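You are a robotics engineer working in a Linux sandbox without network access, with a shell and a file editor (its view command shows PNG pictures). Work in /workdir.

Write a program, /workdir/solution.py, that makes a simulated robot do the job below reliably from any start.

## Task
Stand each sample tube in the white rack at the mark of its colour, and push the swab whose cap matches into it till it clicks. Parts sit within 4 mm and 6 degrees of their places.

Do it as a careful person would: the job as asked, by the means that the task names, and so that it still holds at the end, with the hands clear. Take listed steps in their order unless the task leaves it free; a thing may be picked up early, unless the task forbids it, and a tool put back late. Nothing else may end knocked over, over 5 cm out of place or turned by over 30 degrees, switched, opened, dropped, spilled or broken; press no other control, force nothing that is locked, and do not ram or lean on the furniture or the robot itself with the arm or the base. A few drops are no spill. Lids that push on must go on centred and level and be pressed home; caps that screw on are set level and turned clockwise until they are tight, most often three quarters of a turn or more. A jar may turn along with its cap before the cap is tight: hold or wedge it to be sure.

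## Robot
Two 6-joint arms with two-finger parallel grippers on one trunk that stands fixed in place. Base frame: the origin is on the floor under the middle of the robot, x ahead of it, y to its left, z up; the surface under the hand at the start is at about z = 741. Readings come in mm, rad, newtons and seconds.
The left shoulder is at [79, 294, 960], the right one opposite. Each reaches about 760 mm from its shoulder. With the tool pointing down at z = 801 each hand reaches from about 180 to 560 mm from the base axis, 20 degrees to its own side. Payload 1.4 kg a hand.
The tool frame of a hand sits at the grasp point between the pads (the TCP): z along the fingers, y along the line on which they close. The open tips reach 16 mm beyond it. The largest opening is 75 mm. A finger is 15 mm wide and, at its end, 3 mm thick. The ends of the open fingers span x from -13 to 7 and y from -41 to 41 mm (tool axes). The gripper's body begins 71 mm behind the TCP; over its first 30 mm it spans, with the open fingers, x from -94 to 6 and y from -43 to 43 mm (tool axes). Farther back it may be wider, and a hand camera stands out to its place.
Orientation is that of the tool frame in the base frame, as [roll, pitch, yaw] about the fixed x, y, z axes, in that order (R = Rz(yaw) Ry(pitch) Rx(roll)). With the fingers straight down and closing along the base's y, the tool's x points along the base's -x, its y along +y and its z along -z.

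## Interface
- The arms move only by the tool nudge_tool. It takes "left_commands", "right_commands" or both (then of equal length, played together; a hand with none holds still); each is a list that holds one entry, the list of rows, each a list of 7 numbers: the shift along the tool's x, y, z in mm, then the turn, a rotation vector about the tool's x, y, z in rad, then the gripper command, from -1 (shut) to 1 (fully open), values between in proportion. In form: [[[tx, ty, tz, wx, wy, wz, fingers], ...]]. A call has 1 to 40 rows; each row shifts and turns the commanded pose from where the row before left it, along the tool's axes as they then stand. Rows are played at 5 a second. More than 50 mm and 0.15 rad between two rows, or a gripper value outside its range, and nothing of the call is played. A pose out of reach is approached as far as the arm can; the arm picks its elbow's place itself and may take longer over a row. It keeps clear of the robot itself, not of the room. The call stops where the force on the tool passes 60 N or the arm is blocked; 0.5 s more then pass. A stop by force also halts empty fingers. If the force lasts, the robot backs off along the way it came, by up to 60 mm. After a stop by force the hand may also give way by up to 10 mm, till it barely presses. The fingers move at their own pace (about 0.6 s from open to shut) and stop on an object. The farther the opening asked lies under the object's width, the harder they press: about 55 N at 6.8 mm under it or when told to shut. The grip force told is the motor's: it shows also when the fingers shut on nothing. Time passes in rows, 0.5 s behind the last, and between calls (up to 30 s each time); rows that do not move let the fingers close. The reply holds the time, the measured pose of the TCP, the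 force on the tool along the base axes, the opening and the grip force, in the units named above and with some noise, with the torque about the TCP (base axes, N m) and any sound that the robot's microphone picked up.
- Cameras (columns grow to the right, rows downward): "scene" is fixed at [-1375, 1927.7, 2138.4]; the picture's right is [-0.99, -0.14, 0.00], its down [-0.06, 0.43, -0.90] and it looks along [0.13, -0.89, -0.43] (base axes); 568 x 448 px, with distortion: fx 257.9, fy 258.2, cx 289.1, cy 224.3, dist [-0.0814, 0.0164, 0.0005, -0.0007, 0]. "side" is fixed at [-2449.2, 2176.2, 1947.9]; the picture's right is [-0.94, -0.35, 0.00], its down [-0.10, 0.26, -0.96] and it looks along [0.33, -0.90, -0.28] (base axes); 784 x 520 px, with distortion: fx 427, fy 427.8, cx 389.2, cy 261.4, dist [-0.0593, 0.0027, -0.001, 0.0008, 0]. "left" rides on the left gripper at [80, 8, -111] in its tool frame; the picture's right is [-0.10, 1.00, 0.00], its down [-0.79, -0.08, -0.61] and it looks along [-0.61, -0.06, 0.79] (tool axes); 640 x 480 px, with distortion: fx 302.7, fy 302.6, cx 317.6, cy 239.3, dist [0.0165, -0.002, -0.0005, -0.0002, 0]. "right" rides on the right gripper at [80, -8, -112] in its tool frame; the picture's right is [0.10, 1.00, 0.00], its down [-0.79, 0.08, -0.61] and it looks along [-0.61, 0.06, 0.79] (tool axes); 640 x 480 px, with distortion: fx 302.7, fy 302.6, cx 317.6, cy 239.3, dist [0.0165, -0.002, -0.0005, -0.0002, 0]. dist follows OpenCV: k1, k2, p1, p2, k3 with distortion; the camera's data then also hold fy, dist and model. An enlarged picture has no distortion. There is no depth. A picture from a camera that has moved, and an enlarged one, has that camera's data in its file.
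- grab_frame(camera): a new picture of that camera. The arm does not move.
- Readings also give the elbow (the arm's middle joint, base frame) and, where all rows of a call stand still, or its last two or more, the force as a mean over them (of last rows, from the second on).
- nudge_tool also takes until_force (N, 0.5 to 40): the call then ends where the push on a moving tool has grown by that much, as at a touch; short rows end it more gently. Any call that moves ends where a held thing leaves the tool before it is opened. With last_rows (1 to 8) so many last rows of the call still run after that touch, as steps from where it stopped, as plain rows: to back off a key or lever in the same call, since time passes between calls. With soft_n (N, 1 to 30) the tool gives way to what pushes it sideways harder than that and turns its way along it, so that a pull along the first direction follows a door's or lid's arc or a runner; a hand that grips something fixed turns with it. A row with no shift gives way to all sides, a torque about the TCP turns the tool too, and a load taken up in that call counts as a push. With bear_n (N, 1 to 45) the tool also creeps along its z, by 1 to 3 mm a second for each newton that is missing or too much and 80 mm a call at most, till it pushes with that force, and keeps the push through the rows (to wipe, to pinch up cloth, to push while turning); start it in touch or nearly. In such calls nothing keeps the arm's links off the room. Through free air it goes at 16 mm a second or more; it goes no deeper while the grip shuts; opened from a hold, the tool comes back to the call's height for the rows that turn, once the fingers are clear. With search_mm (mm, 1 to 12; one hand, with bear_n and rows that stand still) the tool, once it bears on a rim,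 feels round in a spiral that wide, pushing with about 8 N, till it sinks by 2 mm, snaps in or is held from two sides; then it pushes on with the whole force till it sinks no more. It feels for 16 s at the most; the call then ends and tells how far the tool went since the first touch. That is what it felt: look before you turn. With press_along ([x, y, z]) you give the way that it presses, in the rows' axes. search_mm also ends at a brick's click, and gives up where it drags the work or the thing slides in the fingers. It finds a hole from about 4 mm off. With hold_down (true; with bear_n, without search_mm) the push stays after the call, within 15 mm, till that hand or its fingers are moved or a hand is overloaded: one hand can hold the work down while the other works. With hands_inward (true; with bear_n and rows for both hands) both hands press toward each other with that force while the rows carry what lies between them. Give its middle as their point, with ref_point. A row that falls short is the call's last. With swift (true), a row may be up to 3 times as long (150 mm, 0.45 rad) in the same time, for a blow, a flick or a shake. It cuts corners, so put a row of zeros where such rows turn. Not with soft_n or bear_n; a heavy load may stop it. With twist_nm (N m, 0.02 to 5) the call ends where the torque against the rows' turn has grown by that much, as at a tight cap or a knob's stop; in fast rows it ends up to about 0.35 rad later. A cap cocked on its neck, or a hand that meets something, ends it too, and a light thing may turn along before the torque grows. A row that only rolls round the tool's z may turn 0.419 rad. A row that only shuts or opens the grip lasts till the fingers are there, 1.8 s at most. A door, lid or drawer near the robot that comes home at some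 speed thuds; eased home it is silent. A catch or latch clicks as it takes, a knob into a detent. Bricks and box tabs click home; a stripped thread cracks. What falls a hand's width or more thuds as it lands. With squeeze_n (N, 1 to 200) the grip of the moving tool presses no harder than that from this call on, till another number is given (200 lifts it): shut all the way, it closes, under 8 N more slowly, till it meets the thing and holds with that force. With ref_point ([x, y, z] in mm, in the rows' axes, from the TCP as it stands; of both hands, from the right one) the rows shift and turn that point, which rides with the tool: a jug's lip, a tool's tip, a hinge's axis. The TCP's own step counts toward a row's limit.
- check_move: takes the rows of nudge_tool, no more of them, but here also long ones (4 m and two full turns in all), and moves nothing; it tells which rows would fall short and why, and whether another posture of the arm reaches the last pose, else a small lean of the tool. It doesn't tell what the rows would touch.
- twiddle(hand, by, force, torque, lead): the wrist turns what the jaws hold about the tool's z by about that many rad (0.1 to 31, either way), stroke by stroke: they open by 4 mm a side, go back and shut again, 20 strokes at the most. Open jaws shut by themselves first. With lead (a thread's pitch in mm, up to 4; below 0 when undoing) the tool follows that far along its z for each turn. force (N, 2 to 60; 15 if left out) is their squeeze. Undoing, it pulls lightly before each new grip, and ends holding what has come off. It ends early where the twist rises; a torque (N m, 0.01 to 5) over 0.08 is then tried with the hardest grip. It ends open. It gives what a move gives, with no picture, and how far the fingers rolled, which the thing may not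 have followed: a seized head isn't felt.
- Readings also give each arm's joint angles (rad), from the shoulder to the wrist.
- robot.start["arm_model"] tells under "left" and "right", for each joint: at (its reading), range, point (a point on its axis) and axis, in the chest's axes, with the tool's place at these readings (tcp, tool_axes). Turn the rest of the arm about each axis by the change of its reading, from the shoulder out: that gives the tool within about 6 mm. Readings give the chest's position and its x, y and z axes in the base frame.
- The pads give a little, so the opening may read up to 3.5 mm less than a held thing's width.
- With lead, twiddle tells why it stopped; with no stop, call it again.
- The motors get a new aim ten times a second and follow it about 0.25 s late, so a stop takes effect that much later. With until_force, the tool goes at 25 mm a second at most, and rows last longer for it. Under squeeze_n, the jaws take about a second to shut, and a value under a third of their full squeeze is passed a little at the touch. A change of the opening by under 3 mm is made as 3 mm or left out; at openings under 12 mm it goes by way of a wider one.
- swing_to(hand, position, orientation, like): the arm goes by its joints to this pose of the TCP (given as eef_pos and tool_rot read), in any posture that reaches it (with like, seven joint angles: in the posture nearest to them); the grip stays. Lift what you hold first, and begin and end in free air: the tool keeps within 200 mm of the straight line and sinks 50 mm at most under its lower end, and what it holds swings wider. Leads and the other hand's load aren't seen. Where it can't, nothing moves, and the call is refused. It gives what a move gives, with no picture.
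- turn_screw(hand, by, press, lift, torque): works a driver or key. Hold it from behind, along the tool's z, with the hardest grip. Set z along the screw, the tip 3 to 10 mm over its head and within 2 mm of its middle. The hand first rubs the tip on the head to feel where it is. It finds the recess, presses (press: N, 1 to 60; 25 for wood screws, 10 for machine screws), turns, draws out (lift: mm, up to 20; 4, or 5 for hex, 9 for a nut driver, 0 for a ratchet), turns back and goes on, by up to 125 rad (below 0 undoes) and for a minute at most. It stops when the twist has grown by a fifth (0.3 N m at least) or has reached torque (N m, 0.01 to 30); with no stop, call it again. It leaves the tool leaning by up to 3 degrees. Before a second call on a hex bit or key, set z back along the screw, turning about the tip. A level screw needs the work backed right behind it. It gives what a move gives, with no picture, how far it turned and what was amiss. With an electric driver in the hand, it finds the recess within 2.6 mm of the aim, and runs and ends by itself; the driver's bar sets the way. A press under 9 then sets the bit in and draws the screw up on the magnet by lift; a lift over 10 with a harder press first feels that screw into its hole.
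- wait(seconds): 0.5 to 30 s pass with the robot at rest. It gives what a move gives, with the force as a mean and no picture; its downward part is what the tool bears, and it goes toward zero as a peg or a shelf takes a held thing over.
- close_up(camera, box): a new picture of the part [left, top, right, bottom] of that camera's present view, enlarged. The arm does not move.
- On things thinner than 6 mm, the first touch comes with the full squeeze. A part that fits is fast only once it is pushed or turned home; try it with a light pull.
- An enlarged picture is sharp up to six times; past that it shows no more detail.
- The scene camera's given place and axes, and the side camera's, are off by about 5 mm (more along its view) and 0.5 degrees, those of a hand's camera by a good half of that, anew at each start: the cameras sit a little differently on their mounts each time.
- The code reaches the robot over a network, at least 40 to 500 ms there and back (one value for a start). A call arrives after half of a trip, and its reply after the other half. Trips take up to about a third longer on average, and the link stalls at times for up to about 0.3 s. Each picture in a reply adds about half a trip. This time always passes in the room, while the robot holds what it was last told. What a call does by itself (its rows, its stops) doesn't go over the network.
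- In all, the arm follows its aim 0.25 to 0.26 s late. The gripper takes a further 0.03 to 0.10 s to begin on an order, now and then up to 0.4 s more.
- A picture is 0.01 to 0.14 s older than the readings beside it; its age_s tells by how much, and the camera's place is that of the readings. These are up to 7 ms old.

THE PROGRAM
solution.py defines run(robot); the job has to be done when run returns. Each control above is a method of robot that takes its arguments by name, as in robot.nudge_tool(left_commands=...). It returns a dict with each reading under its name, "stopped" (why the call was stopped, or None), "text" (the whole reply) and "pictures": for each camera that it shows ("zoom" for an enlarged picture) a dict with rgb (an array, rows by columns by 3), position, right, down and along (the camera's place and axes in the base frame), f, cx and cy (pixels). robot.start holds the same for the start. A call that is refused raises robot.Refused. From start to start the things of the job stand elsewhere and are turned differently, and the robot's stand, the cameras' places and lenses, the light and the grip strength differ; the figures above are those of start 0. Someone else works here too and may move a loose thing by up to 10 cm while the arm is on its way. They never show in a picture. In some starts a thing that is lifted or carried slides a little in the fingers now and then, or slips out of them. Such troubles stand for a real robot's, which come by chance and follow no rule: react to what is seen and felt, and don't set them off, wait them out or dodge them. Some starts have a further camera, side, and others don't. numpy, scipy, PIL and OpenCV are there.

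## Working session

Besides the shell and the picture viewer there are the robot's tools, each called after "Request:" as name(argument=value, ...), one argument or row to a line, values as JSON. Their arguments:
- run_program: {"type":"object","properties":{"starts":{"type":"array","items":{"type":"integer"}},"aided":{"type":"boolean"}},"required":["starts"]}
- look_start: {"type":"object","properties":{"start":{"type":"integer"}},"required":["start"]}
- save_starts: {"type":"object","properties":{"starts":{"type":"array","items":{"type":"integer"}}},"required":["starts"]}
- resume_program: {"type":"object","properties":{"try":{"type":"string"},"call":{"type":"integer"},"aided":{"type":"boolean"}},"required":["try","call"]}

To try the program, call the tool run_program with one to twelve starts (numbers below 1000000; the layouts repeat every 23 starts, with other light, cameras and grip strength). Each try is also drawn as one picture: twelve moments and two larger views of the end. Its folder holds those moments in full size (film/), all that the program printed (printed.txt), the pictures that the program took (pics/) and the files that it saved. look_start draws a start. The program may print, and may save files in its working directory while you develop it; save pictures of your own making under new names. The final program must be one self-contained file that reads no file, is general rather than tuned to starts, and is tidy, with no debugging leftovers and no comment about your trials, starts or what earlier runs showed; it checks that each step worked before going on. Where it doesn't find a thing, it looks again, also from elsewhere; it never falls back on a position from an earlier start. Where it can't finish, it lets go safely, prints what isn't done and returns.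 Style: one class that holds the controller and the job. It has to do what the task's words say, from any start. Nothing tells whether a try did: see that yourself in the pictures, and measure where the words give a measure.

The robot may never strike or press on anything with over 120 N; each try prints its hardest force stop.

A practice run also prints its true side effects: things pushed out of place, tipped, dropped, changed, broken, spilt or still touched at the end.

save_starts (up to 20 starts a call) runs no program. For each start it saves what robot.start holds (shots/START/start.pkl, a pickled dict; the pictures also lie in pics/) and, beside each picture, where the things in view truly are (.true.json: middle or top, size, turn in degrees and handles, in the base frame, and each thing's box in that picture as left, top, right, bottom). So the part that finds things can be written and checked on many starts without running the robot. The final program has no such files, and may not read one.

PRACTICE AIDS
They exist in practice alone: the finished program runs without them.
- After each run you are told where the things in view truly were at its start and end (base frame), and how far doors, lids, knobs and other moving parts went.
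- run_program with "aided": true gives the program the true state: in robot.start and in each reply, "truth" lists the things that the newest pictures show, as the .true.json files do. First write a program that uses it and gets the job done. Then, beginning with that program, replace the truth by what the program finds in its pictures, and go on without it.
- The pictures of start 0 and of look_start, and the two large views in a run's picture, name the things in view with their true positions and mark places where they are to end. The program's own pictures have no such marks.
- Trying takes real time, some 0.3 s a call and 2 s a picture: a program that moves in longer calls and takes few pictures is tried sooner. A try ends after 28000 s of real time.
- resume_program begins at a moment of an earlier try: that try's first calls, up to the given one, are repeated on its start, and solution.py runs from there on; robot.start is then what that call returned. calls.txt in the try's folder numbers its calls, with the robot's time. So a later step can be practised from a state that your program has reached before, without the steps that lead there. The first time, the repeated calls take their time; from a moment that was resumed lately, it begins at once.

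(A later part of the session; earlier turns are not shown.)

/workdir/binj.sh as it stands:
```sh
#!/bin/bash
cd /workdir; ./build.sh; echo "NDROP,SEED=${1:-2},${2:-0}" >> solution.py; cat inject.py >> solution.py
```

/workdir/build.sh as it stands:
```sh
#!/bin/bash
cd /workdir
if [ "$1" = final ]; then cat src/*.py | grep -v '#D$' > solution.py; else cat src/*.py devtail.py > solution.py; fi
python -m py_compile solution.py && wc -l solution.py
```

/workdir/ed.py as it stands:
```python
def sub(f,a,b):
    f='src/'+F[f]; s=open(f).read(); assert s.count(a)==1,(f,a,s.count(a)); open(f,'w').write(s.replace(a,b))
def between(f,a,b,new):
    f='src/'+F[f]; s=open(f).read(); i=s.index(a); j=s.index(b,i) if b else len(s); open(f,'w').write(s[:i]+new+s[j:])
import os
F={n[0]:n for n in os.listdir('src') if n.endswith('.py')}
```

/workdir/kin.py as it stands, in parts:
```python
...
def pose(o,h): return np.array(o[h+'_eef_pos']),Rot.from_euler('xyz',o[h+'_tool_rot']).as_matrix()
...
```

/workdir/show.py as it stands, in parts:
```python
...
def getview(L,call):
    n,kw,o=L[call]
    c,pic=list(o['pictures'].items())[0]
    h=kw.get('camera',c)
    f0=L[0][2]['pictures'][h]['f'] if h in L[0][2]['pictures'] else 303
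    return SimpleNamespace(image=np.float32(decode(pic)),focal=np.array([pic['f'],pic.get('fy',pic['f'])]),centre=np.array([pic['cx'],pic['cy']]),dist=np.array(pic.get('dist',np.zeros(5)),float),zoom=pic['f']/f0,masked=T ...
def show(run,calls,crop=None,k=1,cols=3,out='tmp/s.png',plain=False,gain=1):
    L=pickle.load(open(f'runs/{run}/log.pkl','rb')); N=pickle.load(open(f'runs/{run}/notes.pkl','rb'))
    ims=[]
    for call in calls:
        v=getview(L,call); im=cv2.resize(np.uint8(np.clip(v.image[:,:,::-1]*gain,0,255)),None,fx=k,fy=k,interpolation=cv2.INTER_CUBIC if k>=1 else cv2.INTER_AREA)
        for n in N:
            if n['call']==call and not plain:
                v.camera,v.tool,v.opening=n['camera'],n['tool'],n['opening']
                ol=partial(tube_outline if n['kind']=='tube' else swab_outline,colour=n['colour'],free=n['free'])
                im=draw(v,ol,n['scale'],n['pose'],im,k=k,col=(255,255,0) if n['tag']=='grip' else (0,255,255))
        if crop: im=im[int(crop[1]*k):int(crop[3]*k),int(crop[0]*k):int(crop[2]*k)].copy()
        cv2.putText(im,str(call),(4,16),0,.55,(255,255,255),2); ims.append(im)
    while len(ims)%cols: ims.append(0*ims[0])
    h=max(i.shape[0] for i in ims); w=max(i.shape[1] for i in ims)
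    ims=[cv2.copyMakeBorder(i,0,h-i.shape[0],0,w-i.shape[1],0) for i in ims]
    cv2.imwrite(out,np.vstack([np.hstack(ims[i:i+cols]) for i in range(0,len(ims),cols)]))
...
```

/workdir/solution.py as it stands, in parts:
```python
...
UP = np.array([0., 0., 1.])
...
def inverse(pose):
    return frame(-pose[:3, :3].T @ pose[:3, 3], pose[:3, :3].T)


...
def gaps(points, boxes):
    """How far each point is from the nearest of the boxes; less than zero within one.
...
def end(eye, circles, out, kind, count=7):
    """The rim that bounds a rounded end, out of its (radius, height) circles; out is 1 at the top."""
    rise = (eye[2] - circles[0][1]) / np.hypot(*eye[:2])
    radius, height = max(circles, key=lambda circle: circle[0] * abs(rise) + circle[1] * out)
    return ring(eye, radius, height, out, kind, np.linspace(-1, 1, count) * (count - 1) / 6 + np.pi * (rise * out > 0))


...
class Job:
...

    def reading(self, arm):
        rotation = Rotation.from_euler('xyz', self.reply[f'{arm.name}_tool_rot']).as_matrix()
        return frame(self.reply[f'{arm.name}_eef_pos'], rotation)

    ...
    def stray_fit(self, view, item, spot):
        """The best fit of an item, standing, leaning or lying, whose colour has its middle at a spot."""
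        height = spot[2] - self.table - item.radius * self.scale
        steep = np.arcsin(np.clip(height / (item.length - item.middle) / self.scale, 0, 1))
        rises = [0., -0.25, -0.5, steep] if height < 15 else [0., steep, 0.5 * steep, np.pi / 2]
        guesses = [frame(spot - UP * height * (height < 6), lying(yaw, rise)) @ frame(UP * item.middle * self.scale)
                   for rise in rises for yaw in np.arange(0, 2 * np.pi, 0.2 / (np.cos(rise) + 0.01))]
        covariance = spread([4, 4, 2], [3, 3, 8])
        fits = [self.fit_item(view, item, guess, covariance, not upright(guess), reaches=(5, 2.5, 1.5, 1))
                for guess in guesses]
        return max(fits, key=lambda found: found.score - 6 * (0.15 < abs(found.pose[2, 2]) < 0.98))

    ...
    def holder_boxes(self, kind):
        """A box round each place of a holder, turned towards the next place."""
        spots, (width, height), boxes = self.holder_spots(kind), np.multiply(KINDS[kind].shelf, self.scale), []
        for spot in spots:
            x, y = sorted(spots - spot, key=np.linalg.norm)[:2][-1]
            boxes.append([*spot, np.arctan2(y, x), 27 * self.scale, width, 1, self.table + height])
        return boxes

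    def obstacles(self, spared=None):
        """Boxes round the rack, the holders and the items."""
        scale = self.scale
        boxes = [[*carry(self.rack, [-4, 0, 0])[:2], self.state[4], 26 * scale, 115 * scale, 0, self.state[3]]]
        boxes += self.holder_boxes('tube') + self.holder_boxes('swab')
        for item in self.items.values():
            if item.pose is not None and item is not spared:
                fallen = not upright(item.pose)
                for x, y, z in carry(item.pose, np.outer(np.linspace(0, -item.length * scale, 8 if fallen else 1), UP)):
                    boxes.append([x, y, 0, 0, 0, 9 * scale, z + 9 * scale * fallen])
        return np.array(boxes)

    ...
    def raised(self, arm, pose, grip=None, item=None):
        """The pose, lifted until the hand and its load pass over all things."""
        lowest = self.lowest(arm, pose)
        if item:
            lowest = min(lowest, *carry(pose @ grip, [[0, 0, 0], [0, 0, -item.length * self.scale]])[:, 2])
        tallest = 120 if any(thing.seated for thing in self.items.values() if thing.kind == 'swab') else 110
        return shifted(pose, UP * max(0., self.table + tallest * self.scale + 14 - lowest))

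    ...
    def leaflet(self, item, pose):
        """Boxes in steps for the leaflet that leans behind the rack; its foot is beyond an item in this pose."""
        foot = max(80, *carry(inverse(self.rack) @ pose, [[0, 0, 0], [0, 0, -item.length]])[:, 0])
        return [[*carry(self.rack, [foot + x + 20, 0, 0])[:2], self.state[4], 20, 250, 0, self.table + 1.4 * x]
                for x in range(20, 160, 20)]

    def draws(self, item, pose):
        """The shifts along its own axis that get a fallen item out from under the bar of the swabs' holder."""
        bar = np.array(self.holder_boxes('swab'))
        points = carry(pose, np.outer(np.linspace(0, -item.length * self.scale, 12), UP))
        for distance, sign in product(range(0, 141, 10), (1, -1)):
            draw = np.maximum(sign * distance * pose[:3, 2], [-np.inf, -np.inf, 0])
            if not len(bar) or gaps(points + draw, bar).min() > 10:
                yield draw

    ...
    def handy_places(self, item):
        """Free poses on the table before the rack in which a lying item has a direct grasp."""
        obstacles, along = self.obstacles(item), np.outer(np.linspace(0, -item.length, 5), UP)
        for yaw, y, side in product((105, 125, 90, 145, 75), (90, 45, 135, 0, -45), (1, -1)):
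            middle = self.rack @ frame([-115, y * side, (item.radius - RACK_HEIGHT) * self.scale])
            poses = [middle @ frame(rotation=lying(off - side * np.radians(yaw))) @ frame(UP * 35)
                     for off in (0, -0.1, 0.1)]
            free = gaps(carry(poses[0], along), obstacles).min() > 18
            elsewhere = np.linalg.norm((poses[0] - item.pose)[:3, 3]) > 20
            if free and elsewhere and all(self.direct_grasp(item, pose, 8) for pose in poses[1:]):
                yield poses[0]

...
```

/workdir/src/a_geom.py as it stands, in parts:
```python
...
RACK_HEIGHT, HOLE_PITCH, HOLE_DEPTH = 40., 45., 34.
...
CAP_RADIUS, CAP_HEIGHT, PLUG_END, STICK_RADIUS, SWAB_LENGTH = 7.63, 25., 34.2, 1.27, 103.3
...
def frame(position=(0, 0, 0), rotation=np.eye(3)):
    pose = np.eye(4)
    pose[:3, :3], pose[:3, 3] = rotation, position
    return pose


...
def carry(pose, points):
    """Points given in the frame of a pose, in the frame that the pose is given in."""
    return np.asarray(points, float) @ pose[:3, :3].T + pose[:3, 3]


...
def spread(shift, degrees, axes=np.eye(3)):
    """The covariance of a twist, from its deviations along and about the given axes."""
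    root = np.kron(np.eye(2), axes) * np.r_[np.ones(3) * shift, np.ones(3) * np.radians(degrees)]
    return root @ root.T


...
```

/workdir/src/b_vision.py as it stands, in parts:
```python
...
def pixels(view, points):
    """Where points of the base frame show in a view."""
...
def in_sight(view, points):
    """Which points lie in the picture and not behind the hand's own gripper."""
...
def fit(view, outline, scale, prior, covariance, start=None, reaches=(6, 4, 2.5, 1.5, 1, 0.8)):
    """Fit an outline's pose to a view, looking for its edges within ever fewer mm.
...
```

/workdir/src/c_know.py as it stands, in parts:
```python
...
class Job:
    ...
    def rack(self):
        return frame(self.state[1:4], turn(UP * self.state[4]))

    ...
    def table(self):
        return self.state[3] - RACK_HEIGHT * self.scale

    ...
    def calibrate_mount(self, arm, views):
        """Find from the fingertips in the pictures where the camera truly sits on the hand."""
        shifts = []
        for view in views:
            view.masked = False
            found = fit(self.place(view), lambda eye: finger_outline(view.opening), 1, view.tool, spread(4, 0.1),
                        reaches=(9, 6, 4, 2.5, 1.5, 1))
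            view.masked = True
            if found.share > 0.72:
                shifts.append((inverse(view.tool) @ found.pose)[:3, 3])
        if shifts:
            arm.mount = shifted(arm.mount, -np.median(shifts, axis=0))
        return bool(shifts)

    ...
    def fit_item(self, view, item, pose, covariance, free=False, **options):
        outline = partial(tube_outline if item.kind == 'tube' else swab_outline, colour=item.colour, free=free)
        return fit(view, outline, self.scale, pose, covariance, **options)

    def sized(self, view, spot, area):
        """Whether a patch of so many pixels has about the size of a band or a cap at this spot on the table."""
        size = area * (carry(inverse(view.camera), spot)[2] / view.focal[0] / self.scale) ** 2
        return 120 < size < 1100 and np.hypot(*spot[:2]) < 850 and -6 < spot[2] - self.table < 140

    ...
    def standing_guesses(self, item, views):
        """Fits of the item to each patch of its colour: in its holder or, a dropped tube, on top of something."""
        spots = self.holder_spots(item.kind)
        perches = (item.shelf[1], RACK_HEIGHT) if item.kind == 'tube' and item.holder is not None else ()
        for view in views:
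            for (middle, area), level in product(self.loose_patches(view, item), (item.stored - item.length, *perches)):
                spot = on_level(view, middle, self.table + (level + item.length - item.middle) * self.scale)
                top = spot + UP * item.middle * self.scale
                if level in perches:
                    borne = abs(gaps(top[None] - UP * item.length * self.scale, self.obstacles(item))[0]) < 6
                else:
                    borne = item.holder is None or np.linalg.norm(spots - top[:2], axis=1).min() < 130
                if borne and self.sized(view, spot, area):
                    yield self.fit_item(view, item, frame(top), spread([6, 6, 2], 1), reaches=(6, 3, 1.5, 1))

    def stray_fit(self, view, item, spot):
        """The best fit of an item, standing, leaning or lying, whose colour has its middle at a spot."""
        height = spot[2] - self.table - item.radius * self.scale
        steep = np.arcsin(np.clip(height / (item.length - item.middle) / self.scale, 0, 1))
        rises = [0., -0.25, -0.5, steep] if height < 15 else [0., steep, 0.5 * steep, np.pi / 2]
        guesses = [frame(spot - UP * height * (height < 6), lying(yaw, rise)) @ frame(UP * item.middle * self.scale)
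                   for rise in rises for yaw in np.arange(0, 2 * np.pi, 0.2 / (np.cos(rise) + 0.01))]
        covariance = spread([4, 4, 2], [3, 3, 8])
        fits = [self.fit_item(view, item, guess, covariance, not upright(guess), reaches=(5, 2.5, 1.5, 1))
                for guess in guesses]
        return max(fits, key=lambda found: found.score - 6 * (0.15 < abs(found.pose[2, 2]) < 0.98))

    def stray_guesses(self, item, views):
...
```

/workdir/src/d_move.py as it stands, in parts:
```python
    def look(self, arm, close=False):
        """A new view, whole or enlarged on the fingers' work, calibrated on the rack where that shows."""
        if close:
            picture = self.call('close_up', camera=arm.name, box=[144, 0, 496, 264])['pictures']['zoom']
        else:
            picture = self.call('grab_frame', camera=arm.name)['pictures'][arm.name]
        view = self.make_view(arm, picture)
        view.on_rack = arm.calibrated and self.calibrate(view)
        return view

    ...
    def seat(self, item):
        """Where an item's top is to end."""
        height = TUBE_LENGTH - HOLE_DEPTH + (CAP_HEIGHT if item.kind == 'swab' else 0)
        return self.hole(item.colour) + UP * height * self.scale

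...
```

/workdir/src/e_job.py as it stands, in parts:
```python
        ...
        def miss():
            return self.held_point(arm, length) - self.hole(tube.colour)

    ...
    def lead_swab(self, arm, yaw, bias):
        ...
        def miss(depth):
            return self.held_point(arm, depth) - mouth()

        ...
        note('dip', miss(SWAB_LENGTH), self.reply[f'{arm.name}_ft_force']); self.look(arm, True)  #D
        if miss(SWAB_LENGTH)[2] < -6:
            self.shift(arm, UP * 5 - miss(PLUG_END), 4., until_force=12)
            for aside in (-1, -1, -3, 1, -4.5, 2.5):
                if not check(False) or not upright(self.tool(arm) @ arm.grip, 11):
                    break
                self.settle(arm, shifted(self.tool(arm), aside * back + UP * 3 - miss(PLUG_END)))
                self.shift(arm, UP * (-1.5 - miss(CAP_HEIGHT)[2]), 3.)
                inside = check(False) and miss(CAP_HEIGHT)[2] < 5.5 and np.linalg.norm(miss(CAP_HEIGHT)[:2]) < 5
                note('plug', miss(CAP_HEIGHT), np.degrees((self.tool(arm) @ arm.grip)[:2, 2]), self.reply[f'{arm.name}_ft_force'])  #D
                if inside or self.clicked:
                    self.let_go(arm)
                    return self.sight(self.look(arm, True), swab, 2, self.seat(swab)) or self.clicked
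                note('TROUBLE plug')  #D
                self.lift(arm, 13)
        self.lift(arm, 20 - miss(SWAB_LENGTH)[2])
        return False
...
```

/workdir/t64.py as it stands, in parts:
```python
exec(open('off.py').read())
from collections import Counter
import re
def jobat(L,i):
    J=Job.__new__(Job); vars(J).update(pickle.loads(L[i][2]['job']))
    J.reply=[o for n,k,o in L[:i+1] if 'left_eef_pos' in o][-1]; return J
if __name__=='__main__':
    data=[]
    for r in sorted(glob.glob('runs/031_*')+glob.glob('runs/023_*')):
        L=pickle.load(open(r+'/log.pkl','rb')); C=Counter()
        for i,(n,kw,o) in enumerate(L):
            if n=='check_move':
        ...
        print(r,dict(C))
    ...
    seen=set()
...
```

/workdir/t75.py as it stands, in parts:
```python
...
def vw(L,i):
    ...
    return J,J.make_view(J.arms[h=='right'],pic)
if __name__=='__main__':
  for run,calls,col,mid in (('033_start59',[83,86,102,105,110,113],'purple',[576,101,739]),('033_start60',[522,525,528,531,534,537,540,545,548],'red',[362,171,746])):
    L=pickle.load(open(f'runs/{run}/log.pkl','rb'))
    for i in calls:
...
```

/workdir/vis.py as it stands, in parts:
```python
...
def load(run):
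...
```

View /workdir/tmp/s.png

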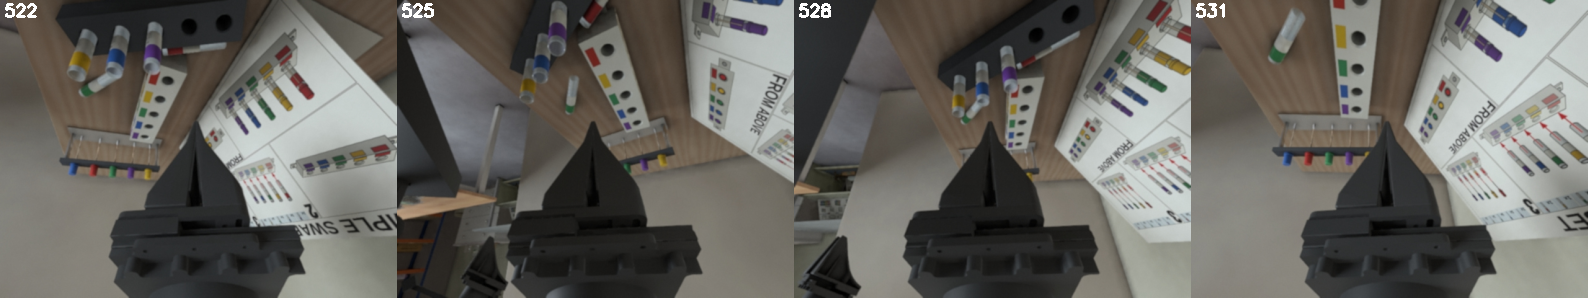

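```bash
cd /workdir && nproc && cat > t76.py <<'EOF'
exec(open('t75.py').read().split("if __name__=='__main__':")[0])
exec(open('show.py').read().split("def show")[0].split("read())")[1])
from multiprocessing import Pool
def white(J,v):
    spots=carry(J.rack,J.scale*np.array([[x,y*HOLE_PITCH,0] for x in(-21,-8,8) for y in(-1.5,-.5,.5,1.5)]))
    spots=spots[in_sight(v,spots)]
    if len(spots)<8: return None
    c,r=np.int32(pixels(v,spots)).T
    w=np.median(cv2.blur(v.image,(3,3))[r,c],axis=0); return w
def one(r):
    try:
        L=pickle.load(open(r+'/log.pkl','rb')); N=pickle.load(open(r+'/notes.pkl','rb'))
        W={}
        for i,(n,kw,o) in enumerate(L[:30]):
            if n=='grab_frame':
                J,v=vw(L,i)
                if J.order and v.arm.calibrated:
                    w=white(J,v)
                    if w is not None: W.setdefault(kw['camera'],[]).append(w)
        out=[]
        for n in N[::2]:
            v=getview(L,n['call']); v.camera,v.tool,v.opening=n['camera'],n['tool'],n['opening']
            w=np.median(W[v.hand],axis=0); g=np.float32(w.mean()/w)
            ol=partial(tube_outline if n['kind']=='tube' else swab_outline,colour=n['colour'],free=n['free'])
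            p=carry(n['pose'],[[0,0,-(20 if n['kind']=='tube' else 10)]]); 
            if not in_sight(v,p)[0]: continue
            c,rr=np.int32(pixels(v,p))[0]; res=[]
            im=v.image
            for gg in (1,g):
                v.image=im*gg
                f=fit(v,ol,n['scale'],n['pose'],spread(2,2),reaches=(4,2.5,1.5,1,.8))
                px=v.image[rr-2:rr+3,c-2:c+3].mean((0,1))[None,None]
                res+= [f.count,f.share,*cv2.cvtColor(px/255,cv2.COLOR_RGB2HSV)[0,0]]
            out.append((r[5:],v.hand,n['kind'],n['colour'],*res))
        return r,W,out
    except Exception as e: return r,repr(e),[]
cv2.setNumThreads(1)
with Pool(2) as P: res=P.map(one,sorted(glob.glob('runs/02[1-4]_*')+glob.glob('runs/03[123]_*')),1)
pickle.dump(res,open('tmp/wb.pkl','wb'))
EOF
timeout 570 python t76.py; python - <<'EOF'
import pickle,numpy as np
np.set_printoptions(precision=2,suppress=True,linewidth=200)
res=pickle.load(open('/workdir/tmp/wb.pkl','rb'))
print(len(res),[ (r,W) for r,W,o in res if isinstance(W,str)][:3])
G=[];S=[]
for r,W,o in res:
    if isinstance(W,str): continue
    for h,w in W.items(): w=np.array(w); g=w/w.mean(1,keepdims=True); G.append(np.r_[np.median(g,0),w.max()]); S.append(np.ptp(g,axis=0).max())
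print(np.percentile(G,[0,10,50,90,100],axis=0),np.percentile(S,[50,90,100]))
A=[x for r,W,o in res for x in o]
for col,h0 in dict(red=0,yellow=44,green=132,blue=218,purple=278).items():
  for kind in('tube','swab'):
    D={}
    for x in A:
        if x[2:4]==(kind,col) and x[5]>.6: D.setdefault(x[:2],[]).append(x[4:])
    M=[]
    for k,v in D.items():
        v=np.array(v); v[:,[2,7]]=(v[:,[2,7]]-h0+180)%360-180; M.append(np.median(v,0))
    M=np.array(M)
    print(col,kind,len(M),'hue',np.percentile(M[:,2],[0,5,50,95,100]).round(),'->',np.percentile(M[:,7],[0,5,50,95,100]).round(),'minsat',M[:,[3,8]].min(0),'share',M[:,[1,6]].mean(0))
EOF
```

```text
2
41 [('runs/031_start36', "KeyError('right')")]
[[  0.97   0.93   0.83 123.67]
 [  1.01   0.98   0.87 143.36]
 [  1.08   1.01   0.92 172.17]
 [  1.13   1.04   0.98 194.54]
 [  1.21   1.05   1.03 230.39]] [0.   0.01 0.06]
red tube 55 hue [-7. -3.  3.  8.  9.] -> [-8. -6.  2.  7.  9.] minsat [0.66 0.6 ] share [0.9  0.89]
red swab 60 hue [-10.  -6.   0.   9.  12.] -> [-22. -10.  -2.   9.  11.] minsat [0.36 0.35] share [0.9  0.89]
yellow tube 55 hue [-5. -3.  2. 11. 16.] -> [-6. -1.  7. 22. 47.] minsat [0.24 0.09] share [0.9  0.88]
yellow swab 48 hue [-8. -5.  2.  9. 16.] -> [-6. -4.  4. 13. 35.] minsat [0.37 0.31] share [0.9  0.89]
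green tube 57 hue [-9. -3.  7. 18. 43.] -> [ 5.  8. 15. 24. 77.] minsat [0.11 0.24] share [0.89 0.89]
green swab 46 hue [-32. -10.   7.  16.  17.] -> [ 1.  7. 15. 30. 39.] minsat [0.26 0.23] share [0.9 0.9]
blue tube 60 hue [ -5.  -3.   1.  11. 114.] -> [-5. -2.  2.  8. 12.] minsat [0.07 0.1 ] share [0.88 0.89]
blue swab 41 hue [-10.  -5.  -1.   5.   6.] -> [-6. -3.  1.  6.  7.] minsat [0.45 0.57] share [0.91 0.91]
purple tube 59 hue [-98. -14.  -2.  15.  38.] -> [-65. -23. -12.  -7.  -1.] minsat [0.05 0.16] share [0.88 0.89]
purple swab 37 hue [-15. -10.  -2.   8.  13.] -> [-23. -20. -13.  -5.  -3.] minsat [0.39 0.44] share [0.9  0.92]
```

```bash
cd /workdir && cat > p3.py <<'EOF'
from ed import *
sub('e','np.linalg.norm(miss(CAP_HEIGHT)[:2]) < 5','np.linalg.norm(miss(CAP_HEIGHT)[:2]) < 8')
sub('c','''    def sized(self, view, spot, area):
        """Whether a patch of so many pixels has about the size of a band or a cap at this spot on the table."""''','''    def sized(self, view, spot, area, least=70):
        """Whether a patch of so many pixels may be a band or a cap, or so many square mm of one, at this spot."""''')
sub('c','return 120 < size < 1100','return least < size < 1100')
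sub('c','if borne and self.sized(view, spot, area):','if borne and self.sized(view, spot, area, 120):')
sub('c','rises = [0., -0.25, -0.5, steep] if','rises = [0., -0.25, -0.5, -0.9, steep] if')
sub('c','''        return max(fits, key=lambda found: found.score - 6 * (0.15 < abs(found.pose[2, 2]) < 0.98))
''','''
        def merit(found):
            leaning = 0.15 < abs(found.pose[2, 2]) < 0.98
            return found.score - leaning * (6 if found.pose[2, 3] > self.table + 1 else 30)

        return max(fits, key=merit)
''')
sub('c','''        """Fits of the item to each patch of its colour: in its holder or, a dropped tube, on top of something."""''','''        """Fits of the item to each patch of its colour: in its holder or, once dropped, in or on the rack."""''')
sub('c','''        for view in views:
            for (middle, area), level in product(''','''        for view in views:
            if item.holder is not None:
                yield self.fit_item(view, item, frame(self.seat(item)), spread([4, 4, 2], 1))
            for (middle, area), level in product(''')
EOF
python p3.py; ./binj.sh 3 0
```

```text
1413 solution.py
```

Request:
run_program(
  starts=[63,64,65,66,67,68],
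)

```text
start 63: the program ran to its end; ended at 1712 s after 1535 calls; force stops 0; side effects: none; picture: runs/035_start63/film.png
truly, at the start (base frame, mm): red banded tube middle [471.0, 169.0, 778.0], turned -98.0 degrees; yellow banded tube middle [352.0, 187.0, 778.0], turned -98.0 degrees; green banded tube middle [510.0, 163.0, 778.0], turned -98.0 degrees; blue banded tube middle [392.0, 181.0, 778.0], turned -98.0 degrees; purple banded tube middle [431.0, 175.0, 778.0], turned -98.0 degrees; red capped swab middle [293.0, -241.0, 786.0], turned -89.0 degrees; yellow capped swab middle [413.0, -238.0, 786.0], turned -89.0 degrees; green capped swab middle [333.0, -240.0, 786.0], turned -89.0 degrees; blue capped swab middle [253.0, -241.0, 786.0], turned -89.0 degrees; purple capped swab middle [373.0, -239.0, 786.0], turned -89.0 degrees; grey tube block middle [431.0, 175.0, 744.0], turned -98.0 degrees; swab stand middle [333.0, -240.0, 771.0], turned -89.0 degrees; teal swab middle [448.0, 371.0, 746.0], turned -2.0 degrees; teal swab middle [449.0, 396.0, 746.0], turned -2.0 degrees; label card middle [309.0, 467.0, 761.0], turned -92.0 degrees; oil stained swab middle [450.0, 421.0, 746.0], turned -2.0 degrees
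truly, at the end (base frame, mm): 
Not done: the blue tube is not in its place.
Not done: the yellow swab is not in its place.
Not done: the blue swab is not in its place.
done: 7 troubles 14 lost 6

start 64: the program ran to its end; ended at 1553 s after 1703 calls; force stops 0; side effects: none; picture: runs/035_start64/film.png
truly, at the start (base frame, mm): red banded tube middle [442.0, 237.0, 789.0], turned -75.0 degrees; yellow banded tube middle [311.0, 201.0, 789.0], turned -75.0 degrees; green banded tube middle [486.0, 249.0, 789.0], turned -75.0 degrees; blue banded tube middle [355.0, 213.0, 789.0], turned -75.0 degrees; purple banded tube middle [398.0, 225.0, 789.0], turned -75.0 degrees; red capped swab middle [332.0, -194.0, 798.0], turned -87.0 degrees; yellow capped swab middle [468.0, -187.0, 798.0], turned -87.0 degrees; green capped swab middle [378.0, -192.0, 798.0], turned -87.0 degrees; blue capped swab middle [287.0, -197.0, 798.0], turned -87.0 degrees; purple capped swab middle [423.0, -189.0, 798.0], turned -87.0 degrees; grey tube block middle [398.0, 225.0, 751.0], turned -75.0 degrees; teal swab middle [468.0, 433.0, 751.0], turned -5.0 degrees; teal swab middle [470.0, 458.0, 751.0], turned -5.0 degrees; swab stand middle [378.0, -192.0, 780.0], turned -87.0 degrees; oil stained swab middle [473.0, 482.0, 751.0], turned -5.0 degrees; label card middle [335.0, 535.0, 765.0], turned -95.0 degrees
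truly, at the end (base frame, mm): red banded tube middle [413.0, 134.0, 790.0], turned -78.0 degrees; yellow banded tube middle [408.0, 85.0, 790.0], turned 130.0 degrees; green banded tube middle [404.0, 37.0, 790.0], turned -153.0 degrees; blue banded tube middle [400.0, -11.0, 790.0], turned -73.0 degrees; purple banded tube middle [395.0, -60.0, 790.0], turned 162.0 degrees; red capped swab middle [413.0, 134.0, 811.0], turned -121.0 degrees; yellow capped swab middle [408.0, 85.0, 811.0], turned -77.0 degrees; green capped swab middle [404.0, 37.0, 811.0], turned 59.0 degrees; blue capped swab middle [400.0, -11.0, 811.0], turned -129.0 degrees; purple capped swab middle [395.0, -60.0, 811.0], turned -94.0 degrees; label card middle [335.0, 535.0, 765.0], turned -95.0 degrees; label block middle [350.0, 533.0, 750.0], turned -95.0 degrees; grey tube block middle [400.0, 225.0, 751.0], turned -74.0 degrees; swab stand middle [380.0, -190.0, 780.0], turned -87.0 degrees; swab rest middle [475.0, 507.0, 743.0], turned -95.0 degrees
done: 10 troubles 7 lost 6

start 65: the program ran to its end; ended at 1574 s after 992 calls; force stops 0; side effects: none; picture: runs/035_start65/film.png
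truly, at the start (base frame, mm): red banded tube middle [456.0, 254.0, 787.0], turned -98.0 degrees; yellow banded tube middle [335.0, 270.0, 787.0], turned -98.0 degrees; green banded tube middle [496.0, 248.0, 787.0], turned -98.0 degrees; blue banded tube middle [375.0, 265.0, 787.0], turned -98.0 degrees; purple banded tube middle [415.0, 259.0, 787.0], turned -98.0 degrees; red capped swab middle [452.0, -177.0, 795.0], turned -128.0 degrees; yellow capped swab middle [549.0, -252.0, 795.0], turned -128.0 degrees; green capped swab middle [484.0, -202.0, 795.0], turned -128.0 degrees; blue capped swab middle [420.0, -152.0, 795.0], turned -128.0 degrees; purple capped swab middle [517.0, -227.0, 795.0], turned -128.0 degrees; grey tube block middle [415.0, 259.0, 753.0], turned -98.0 degrees; teal swab middle [532.0, 410.0, 754.0], turned -2.0 degrees; label card middle [394.0, 505.0, 769.0], turned -92.0 degrees; teal swab middle [533.0, 435.0, 754.0], turned -2.0 degrees; label block middle [409.0, 505.0, 754.0], turned -92.0 degrees; oil stained swab middle [534.0, 460.0, 754.0], turned -2.0 degrees
truly, at the end (base frame, mm): red banded tube middle [488.0, 98.0, 788.0], turned 134.0 degrees; green banded tube middle [484.0, 11.0, 788.0], turned -107.0 degrees; blue banded tube middle [483.0, -32.0, 788.0], turned -103.0 degrees; purple banded tube middle [481.0, -76.0, 788.0], turned -77.0 degrees; red capped swab middle [488.0, 98.0, 807.0], turned -140.0 degrees; yellow capped swab middle [549.0, -253.0, 795.0], turned -128.0 degrees; green capped swab middle [484.0, 11.0, 807.0], turned 87.0 degrees; blue capped swab middle [482.0, -32.0, 807.0], turned -90.0 degrees; purple capped swab middle [480.0, -76.0, 806.0], turned -130.0 degrees; label card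 middle [394.0, 505.0, 769.0], turned -92.0 degrees; grey tube block middle [420.0, 258.0, 753.0], turned -98.0 degrees; label block middle [409.0, 505.0, 754.0], turned -92.0 degrees; swab stand middle [485.0, -202.0, 780.0], turned -128.0 degrees; teal swab middle [532.0, 410.0, 754.0], turned -2.0 degrees; teal swab middle [533.0, 435.0, 754.0], turned -2.0 degrees; oil stained swab middle [534.0, 460.0, 754.0], turned -2.0 degrees
Not done: the yellow tube is not in its place.
Not done: the yellow swab is not in its place.
done: 8 troubles 9 lost 6

start 66: the program ran to its end; ended at 1612 s after 1078 calls; force stops 0; side effects: none; picture: runs/035_start66/film.png
truly, at the start (base frame, mm): red banded tube middle [497.0, 169.0, 779.0], turned -125.0 degrees; yellow banded tube middle [401.0, 236.0, 779.0], turned -125.0 degrees; green banded tube middle [529.0, 147.0, 779.0], turned -125.0 degrees; blue banded tube middle [433.0, 213.0, 779.0], turned -125.0 degrees; purple banded tube middle [465.0, 191.0, 779.0], turned -125.0 degrees; yellow capped swab middle [561.0, -335.0, 787.0], turned -109.0 degrees; blue capped swab middle [413.0, -285.0, 787.0], turned -109.0 degrees; label card middle [444.0, 453.0, 763.0], turned -95.0 degrees; label block middle [459.0, 451.0, 748.0], turned -95.0 degrees; swab stand middle [487.0, -310.0, 772.0], turned -109.0 degrees; teal swab middle [584.0, 425.0, 748.0], turned -5.0 degrees; oil stained swab middle [582.0, 400.0, 748.0], turned -5.0 degrees; teal swab middle [587.0, 449.0, 748.0], turned -5.0 degrees; teal swab middle [580.0, 375.0, 748.0], turned -5.0 degrees; teal swab middle [589.0, 474.0, 748.0], turned -5.0 degrees; swab rest middle [584.0, 425.0, 740.0], turned -95.0 degrees
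truly, at the end (base frame, mm): red banded tube middle [519.0, 38.0, 780.0], turned -125.0 degrees; yellow banded tube middle [515.0, -4.0, 780.0], turned -124.0 degrees; green banded tube middle [511.0, -46.0, 780.0], turned -120.0 degrees; blue banded tube middle [507.0, -87.0, 780.0], turned -140.0 degrees; purple banded tube middle [503.0, -129.0, 780.0], turned 177.0 degrees; red capped swab middle [519.0, 37.0, 799.0], turned 3.0 degrees; yellow capped swab middle [515.0, -4.0, 799.0], turned 136.0 degrees; green capped swab middle [511.0, -46.0, 799.0], turned -99.0 degrees; blue capped swab middle [545.0, -74.0, 762.0], turned -81.0 degrees; purple capped swab middle [502.0, -129.0, 799.0], turned -108.0 degrees; label card middle [444.0, 453.0, 763.0], turned -95.0 degrees; label block middle [459.0, 451.0, 748.0], turned -95.0 degrees; swab stand middle [488.0, -310.0, 772.0], turned -109.0 degrees; grey tube block middle [470.0, 190.0, 747.0], turned -126.0 degrees; swab rest middle [584.0, 425.0, 740.0], turned -95.0 degrees
Not done: the blue swab is not in its place.
done: 9 troubles 17 lost 6

start 67: the program ran to its end; ended at 1173 s after 879 calls; force stops 0; side effects: none; picture: runs/035_start67/film.png
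truly, at the start (base frame, mm): red banded tube middle [540.0, 295.0, 794.0], turned -55.0 degrees; yellow banded tube middle [444.0, 227.0, 794.0], turned -55.0 degrees; green banded tube middle [573.0, 317.0, 794.0], turned -55.0 degrees; blue banded tube middle [476.0, 249.0, 794.0], turned -55.0 degrees; purple banded tube middle [508.0, 272.0, 794.0], turned -55.0 degrees; red capped swab middle [469.0, -162.0, 802.0], turned -49.0 degrees; yellow capped swab middle [559.0, -85.0, 802.0], turned -49.0 degrees; green capped swab middle [499.0, -137.0, 802.0], turned -49.0 degrees; blue capped swab middle [439.0, -188.0, 802.0], turned -49.0 degrees; purple capped swab middle [529.0, -111.0, 802.0], turned -49.0 degrees; label card middle [385.0, 576.0, 778.0], turned -85.0 degrees; label block middle [400.0, 577.0, 762.0], turned -85.0 degrees; teal swab middle [532.0, 521.0, 763.0], turned 5.0 degrees; teal swab middle [534.0, 495.0, 763.0], turned 5.0 degrees; oil stained swab middle [530.0, 547.0, 763.0], turned 5.0 degrees; teal swab middle [528.0, 573.0, 763.0], turned 5.0 degrees
truly, at the end (base frame, mm): red banded tube middle [529.0, 181.0, 795.0], turned -54.0 degrees; yellow banded tube middle [533.0, 139.0, 795.0], turned -45.0 degrees; green banded tube middle [633.0, 52.0, 755.0], turned 133.0 degrees; blue banded tube middle [540.0, 55.0, 795.0], turned -61.0 degrees; purple banded tube middle [543.0, 13.0, 795.0], turned -100.0 degrees; red capped swab middle [529.0, 181.0, 814.0], turned -148.0 degrees; yellow capped swab middle [533.0, 139.0, 814.0], turned -17.0 degrees; green capped swab middle [500.0, -137.0, 802.0], turned -49.0 degrees; blue capped swab middle [540.0, 54.0, 814.0], turned -125.0 degrees; purple capped swab middle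 [544.0, 13.0, 814.0], turned -59.0 degrees; label card middle [385.0, 576.0, 778.0], turned -85.0 degrees; label block middle [400.0, 577.0, 762.0], turned -85.0 degrees; grey tube block middle [510.0, 272.0, 761.0], turned -55.0 degrees; swab stand middle [500.0, -137.0, 787.0], turned -49.0 degrees; swab rest middle [528.0, 573.0, 755.0], turned -85.0 degrees
Not done: the green tube is not in its place.
Not done: the green swab is not in its place.
done: 8 troubles 12 lost 5

start 68: the program ran to its end; ended at 1122 s after 739 calls; force stops 0; side effects: none; picture: runs/035_start68/film.png
truly, at the start (base frame, mm): red banded tube middle [475.0, 265.0, 787.0], turned -102.0 degrees; yellow banded tube middle [344.0, 293.0, 787.0], turned -102.0 degrees; green banded tube middle [519.0, 256.0, 787.0], turned -102.0 degrees; blue banded tube middle [388.0, 284.0, 787.0], turned -102.0 degrees; purple banded tube middle [431.0, 275.0, 787.0], turned -102.0 degrees; red capped swab middle [400.0, -195.0, 796.0], turned -88.0 degrees; yellow capped swab middle [533.0, -190.0, 796.0], turned -88.0 degrees; green capped swab middle [444.0, -193.0, 796.0], turned -88.0 degrees; blue capped swab middle [355.0, -197.0, 796.0], turned -88.0 degrees; label card middle [381.0, 553.0, 764.0], turned -95.0 degrees; label block middle [395.0, 551.0, 749.0], turned -95.0 degrees; swab stand middle [444.0, -193.0, 779.0], turned -88.0 degrees; teal swab middle [516.0, 475.0, 749.0], turned -5.0 degrees; teal swab middle [514.0, 450.0, 749.0], turned -5.0 degrees; oil stained swab middle [518.0, 500.0, 748.0], turned -5.0 degrees; teal swab middle [521.0, 525.0, 749.0], turned -5.0 degrees
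truly, at the end (base frame, mm): red banded tube middle [458.0, 149.0, 788.0], turned -105.0 degrees; yellow banded tube middle [453.0, 102.0, 788.0], turned -110.0 degrees; green banded tube middle [449.0, 55.0, 788.0], turned 157.0 degrees; blue banded tube middle [444.0, 7.0, 788.0], turned -124.0 degrees; purple banded tube middle [440.0, -41.0, 788.0], turned 99.0 degrees; red capped swab middle [458.0, 149.0, 809.0], turned -121.0 degrees; yellow capped swab middle [453.0, 102.0, 809.0], turned -117.0 degrees; green capped swab middle [449.0, 55.0, 809.0], turned 77.0 degrees; blue capped swab middle [444.0, 7.0, 809.0], turned -99.0 degrees; purple capped swab middle [440.0, -41.0, 808.0], turned -92.0 degrees; grey tube block middle [433.0, 274.0, 750.0], turned -102.0 degrees; label card middle [381.0, 553.0, 764.0], turned -95.0 degrees; label block middle [395.0, 551.0, 749.0], turned -95.0 degrees; swab stand middle [445.0, -194.0, 779.0], turned -88.0 degrees; swab rest middle [521.0, 525.0, 741.0], turned -95.0 degrees; teal swab middle [525.0, 575.0, 749.0], turned -5.0 degrees
done: 10 troubles 6 lost 6
```

```bash
cd /workdir && python drops.py 035 | cut -c10-520
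```

```text
63 blue tube | 71:drop[393,-84,931] 72:!finish L @15[584,-199,725][0.6,0.2,-0.8] 278:Vl(-120,45,105,13,(14.2)) 282:!notthere 
63 red tube | 380:drop[401,47,933] @2[602,-200,749][0.2,1.0,0.1] 382:!finish L @27[445,162,846][-0.0,0.0,1.0] 393:Dl25 
63 green tube | 434:drop[396,-42,933] 436:!finish L @30[542,-75,739][-0.3,-0.9,-0.0] 592:Vr(-60,13,180,13,(21.7)) 615:Dl(53,13,0,13,(16.2)) 
63 red swab | 658:drop[294,-239,945] 658:!finish L @18[254,-247,837][-0.7,-0.2,0.7] 682:Dl(53,8,30,13,(6.0)) 694:!nohold @14[255,-259,838][-0.6,-0.3,0.7] 722:Dl(42,8,45,13,(6.2)) 730:!nohold @14[256,-261,838][-0.6,-0.3,0.7] 760:Dl(58,8,30,13,(6.9)) 771:!nohold @15[263,-268,834][-0.5,-0.6,0.7] 799:Dr(31,8,15,13,(9.6)) 
63 purple swab | 889:drop[357,-115,934] 889:!finish L @13[336,-115,742][-0.3,0.9,-0.0] 997:Vr(75,8,0,7,(1.5)) 1020:Dr(58,8,345,13,(41.2)) 
63 yellow swab | 1074:drop[360,16,932] 1074:!finish L @18[308,-122,739][0.0,1.0,-0.2] 1165:Vr(90,8,0,7,(-1.5)) 1169:!notthere @10[311,-112,747][0.2,1.0,-0.1] 1276:Vr(90,8,0,7,(5.7)) 1280:!notthere @9[630,-145,741][0.8,0.3,-0.5] 1434:!noplan 
64 yellow tube | 45:drop[404,74,964] 46:!finish L @15[791,249,742][1.0,0.1,-0.0] 264:!noplan @45[230,125,745][-1.0,0.1,0.0] 513:Vl(-90,30,180,13,(24.4)) 535:Dr(58,13,345,13,(26.3)) 
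64 purple tube | 614:drop[391,-77,965] 615:!finish L @30[420,-146,743][-0.8,-0.6,0.0] 721:Vl(-90,30,195,13,(8.7)) 744:Dr(58,13,345,13,(28.7)) 
64 green tube | 822:drop[400,25,964] 824:!finish L @35[529,128,747][1.0,-0.0,-0.1] 912:Vl(90,77,0,13,(9.3)) 933:Dl(58,13,0,13,(9.6)) 
64 blue swab | 979:drop[359,-22,952] 979:!finish L @22[312,-117,744][0.3,1.0,-0.1] 1152:Vr(90,8,345,13,(8.6)) 1174:Dr(58,8,345,13,(22.5)) 
64 red swab | 1236:drop[339,76,950] 1236:!finish L @43[351,24,740][0.2,1.0,-0.1] 1404:Vl(-90,46,165,13,(7.4)) 1426:Dr(58,8,345,13,(25.4)) 
64 green swab | 1480:drop[362,29,952] 1480:!finish L @18[268,19,740][0.2,-0.9,-0.2] 1560:Vl(105,8,0,13,(45.2)) 1585:Dl(58,8,0,13,(12.9)) 
65 yellow tube | 45:drop[487,56,874] 45:!finish L @10[747,-162,749][0.7,-0.5,-0.4] 178:!noplan @10[751,-88,742][0.7,0.3,-0.6] 232:!noplan 
65 purple tube | 332:drop[483,-74,932] @4[749,-91,746][0.6,0.7,-0.4] 333:!finish L @21[725,-209,764][-0.9,-0.0,0.4] 373:!noplan @25[463,-140,740][-1.0,0.2,-0.0] 424:Vr(-75,60,195,13,(-0.0)) 447:Dl(58,13,15,13,(32.0)) 
65 red tube | 492:drop[490,100,934] 493:!finish L @32[469,234,775][-0.1,0.9,0.4] 530:Vl(-60,60,180,13,(13.3)) 551:Dl(58,13,15,13,(32.0)) 
65 blue swab | 624:drop[438,-28,946] 624:!finish L @52[367,43,743][0.0,-1.0,-0.1] 658:Vl(90,8,0,13,(46.9)) 679:Dl(58,8,15,13,(28.5)) 
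65 red swab | 736:drop[450,-174,976] 736:!finish L @31[444,-187,844][0.0,-0.0,1.0] 751:Dr43 
65 green swab | 801:drop[421,9,946] 801:!finish L @28[422,-84,739][-0.2,1.0,-0.1] 844:Vr(90,8,345,7,(5.2)) 865:Dr(63,8,345,13,(69.3)) 
66 yellow tube | 42:drop[401,234,926] 42:!finish L @21[401,246,819][-0.1,0.0,1.0] 52:Dl31 
66 purple tube | 201:drop[502,-135,935] 202:!finish L @27[502,13,856][-0.0,-0.0,1.0] 220:Dr31 
66 green tube | 289:drop[533,140,927] 289:!finish L @31[535,163,821][-0.0,0.0,1.0] 301:Dl37 329:!finish 
66 blue swab | 367:drop[510,-97,912] 369:!finish L @16[769,-153,742][0.9,0.1,-0.5] 412:!noplan @17[595,-67,733][0.8,-0.3,-0.6] 471:Vr(105,62,45,13,(-2.3)) 493:Dr(58,8,345,13,(64.7)) 497:!notthere @13[592,-54,747][0.8,0.6,0.1] 545:Vr(120,8,15,13,(1.7)) 549:!notthere 
66 red swab | 572:drop[419,13,919] 572:!finish L @17[430,-86,738][0.2,-1.0,-0.1] 611:Vr(-90,8,180,13,(28.6)) 632:Dr(58,8,0,13,(55.8)) 
66 yellow swab | 770:drop[435,-18,924] 770:!finish L @76[414,83,739][-0.3,0.9,-0.0] 819:Vl(-90,8,180,13,(20.4)) 839:Dl(58,8,15,13,(74.2)) 
67 yellow tube | 51:drop[533,134,946] 52:!finish L @32[527,161,863][-0.0,0.0,1.0] 60:Dl25 
67 purple tube | 145:drop[545,3,951] 146:!finish L @40[516,322,780][-0.4,0.9,0.1] 190:Vl(-75,77,180,13,(10.5)) 213:Dl(58,13,15,13,(21.3)) 
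67 green tube | 282:drop[537,91,888] 282:!finish L @35[667,98,758][0.6,0.8,0.1] 316:!noplan @22[670,95,750][0.7,0.7,0.0] 350:!noplan @18[674,95,750][0.7,0.8,0.1] 387:!noplan 
67 blue swab | 411:drop[519,41,937] 411:!finish L @31[482,163,752][-0.2,1.0,-0.0] 452:Vl(-75,8,165,7,(6.0)) 473:Dr(58,8,345,13,(58.0)) 
67 red swab | 541:drop[399,183,948] 541:!finish L @49[408,155,749][-0.2,1.0,-0.1] 583:Vl(-90,8,180,13,(41.0)) 605:Dl(58,8,15,13,(20.8)) 
68 blue tube | 76:drop[388,284,951] 76:!finish L @40[384,286,834][-0.0,-0.0,1.0] 84:Dl25 
68 purple tube | 126:drop[440,-45,950] 127:!finish L @28[366,160,737][-0.5,-0.9,-0.0] 139:Dl(53,13,0,13,(21.8)) 
68 green tube | 209:drop[446,53,883] 210:!finish L @23[571,60,742][0.3,-1.0,0.1] 246:Vl(105,45,0,13,(10.1)) 268:Dl(53,13,0,13,(42.4)) 
68 red swab | 355:drop[349,162,954] 355:!finish L @38[393,64,740][0.4,0.9,-0.1] 393:Vl(-90,8,165,7,(6.2)) 414:Dl(53,8,0,13,(43.6)) 
68 green swab | 465:drop[389,39,961] 465:!finish L @21[452,80,794][-0.7,0.5,0.6] 524:Vl(-45,46,195,13,(4.3)) 544:Dr(58,8,345,13,(54.1)) 
68 yellow swab | 639:drop[377,66,965] 639:!finish L @39[421,-145,740][-0.8,0.7,-0.0] 679:Vr(60,8,0,13,(-1.7)) 702:Dr(58,8,345,7,(73.4)) 
```

View /workdir/runs/035_start63/film.png

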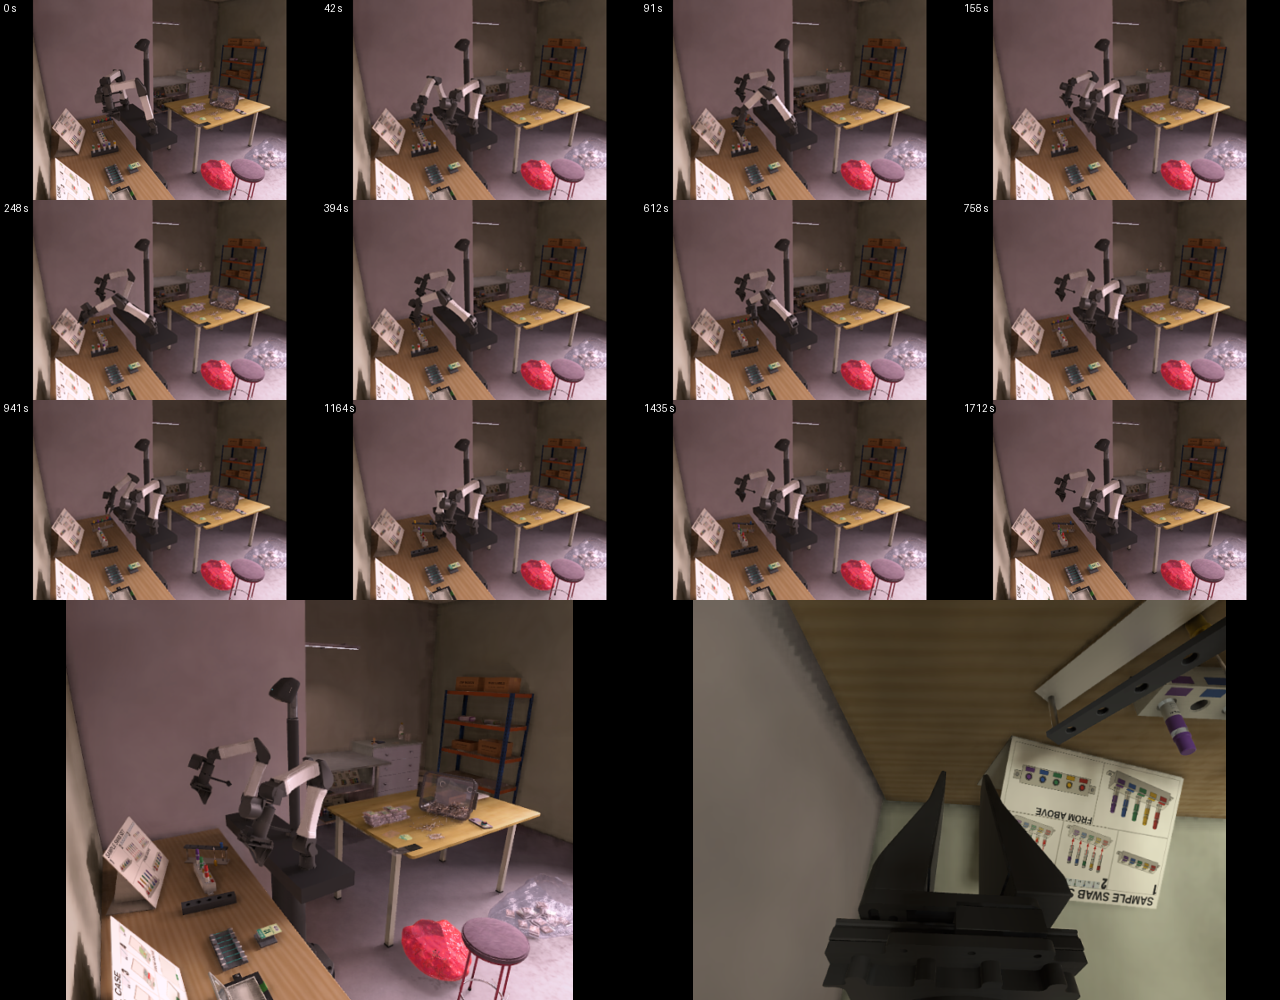

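```bash
cd /workdir && tail -8 runs/035_start63/notes.txt | cut -c1-250; tail -4 runs/035_start63/calls.txt; ./build.sh final; python lint.py; awk 'length>120' solution.py; grep -n '#D\|note(' solution.py | head
```

```text
[1507 1644s] store yellow swab 10 (array([ 308.13, -121.09,  735.27]), array([ 0.09,  0.98, -0.18])) 4
[1512 1659s] store yellow swab 3 (array([ 614.5 , -137.7 ,  734.76]), array([ 0.58,  0.76, -0.28])) 3
[1515 1667s] store yellow swab 0 False 0
[1518 1672s] store yellow swab 4 (array([ 603.77, -179.73,  747.58]), array([-0.53, -0.85,  0.03])) 1
[1521 1678s] store yellow swab 4 (array([ 629.16, -158.65,  741.04]), array([ 0.05, -1.  ,  0.08])) 2
[1526 1690s] store yellow swab 3 (array([ 302.08, -112.77,  750.71]), array([-0.36,  0.93,  0.02])) 3
[1529 1698s] store yellow swab 0 False 0
[1532 1703s] store yellow swab 0 (array([ 299.86, -107.39,  740.73]), array([-0.47,  0.88,  0.04])) 1
1532 1702.8 s grab_frame
1533 1707.5 s nudge_tool
1534 1710.3 s nudge_tool
1535 1711.9 s nudge_tool
1353 solution.py
undefined set() unused imports set() unused consts set()
unread attrs set()
```

```bash
cd /workdir && cat > p4.py <<'EOF'
from ed import *
sub('c','''            leaning = 0.15 < abs(found.pose[2, 2]) < 0.98
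            return found.score - leaning * (6 if found.pose[2, 3] > self.table + 1 else 30)
''','''            propped = found.pose[2, 3] > self.table + 1 and gaps(self.spine(item, found.pose), obstacles).min() < 18
            return found.score - (0.15 < abs(found.pose[2, 2]) < 0.98) * (6 if propped else 60)
''')
sub('c','''        covariance = spread([4, 4, 2], [3, 3, 8])
''','''        covariance, obstacles = spread([4, 4, 2], [3, 3, 8]), self.obstacles(item)
''')
sub('c','''    def reading(self, arm):''','''    def spine(self, item, pose):
        """Points along the axis of an item in a pose, from its top to its other end."""
        return carry(pose, np.outer(np.linspace(0, -item.length * self.scale, 10), UP))

    def reading(self, arm):''')
sub('d','''                for x, y, z in carry(item.pose, np.outer(np.linspace(0, -item.length * scale, 8 if fallen else 1), UP)):''','''                for x, y, z in self.spine(item, item.pose)[:None if fallen else 1]:''')
sub('d','''            lowest = min(lowest, *carry(pose @ grip, [[0, 0, 0], [0, 0, -item.length * self.scale]])[:, 2])''','''            lowest = min(lowest, *self.spine(item, pose @ grip)[:, 2])''')
sub('d','''        bar = np.array(self.holder_boxes('swab'))
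        points = carry(pose, np.outer(np.linspace(0, -item.length * self.scale, 12), UP))
''','''        bar, points = np.array(self.holder_boxes('swab')), self.spine(item, pose)
''')
sub('d','''        foot = max(80, *carry(inverse(self.rack) @ pose, [[0, 0, 0], [0, 0, -item.length]])[:, 0])''','''        foot = max(80, *self.spine(item, inverse(self.rack) @ pose)[:, 0])''')
sub('d','''        obstacles, along = self.obstacles(item), np.outer(np.linspace(0, -item.length, 5), UP)
''','''        obstacles = self.obstacles(item)
''')
sub('d','gaps(carry(poses[0], along), obstacles)','gaps(self.spine(item, poses[0]), obstacles)')
EOF
python p4.py; ./build.sh final; python lint.py; awk 'length>120' solution.py; ./binj.sh 2 1
```

```text
1356 solution.py
undefined set() unused imports set() unused consts set()
unread attrs set()
1416 solution.py
```

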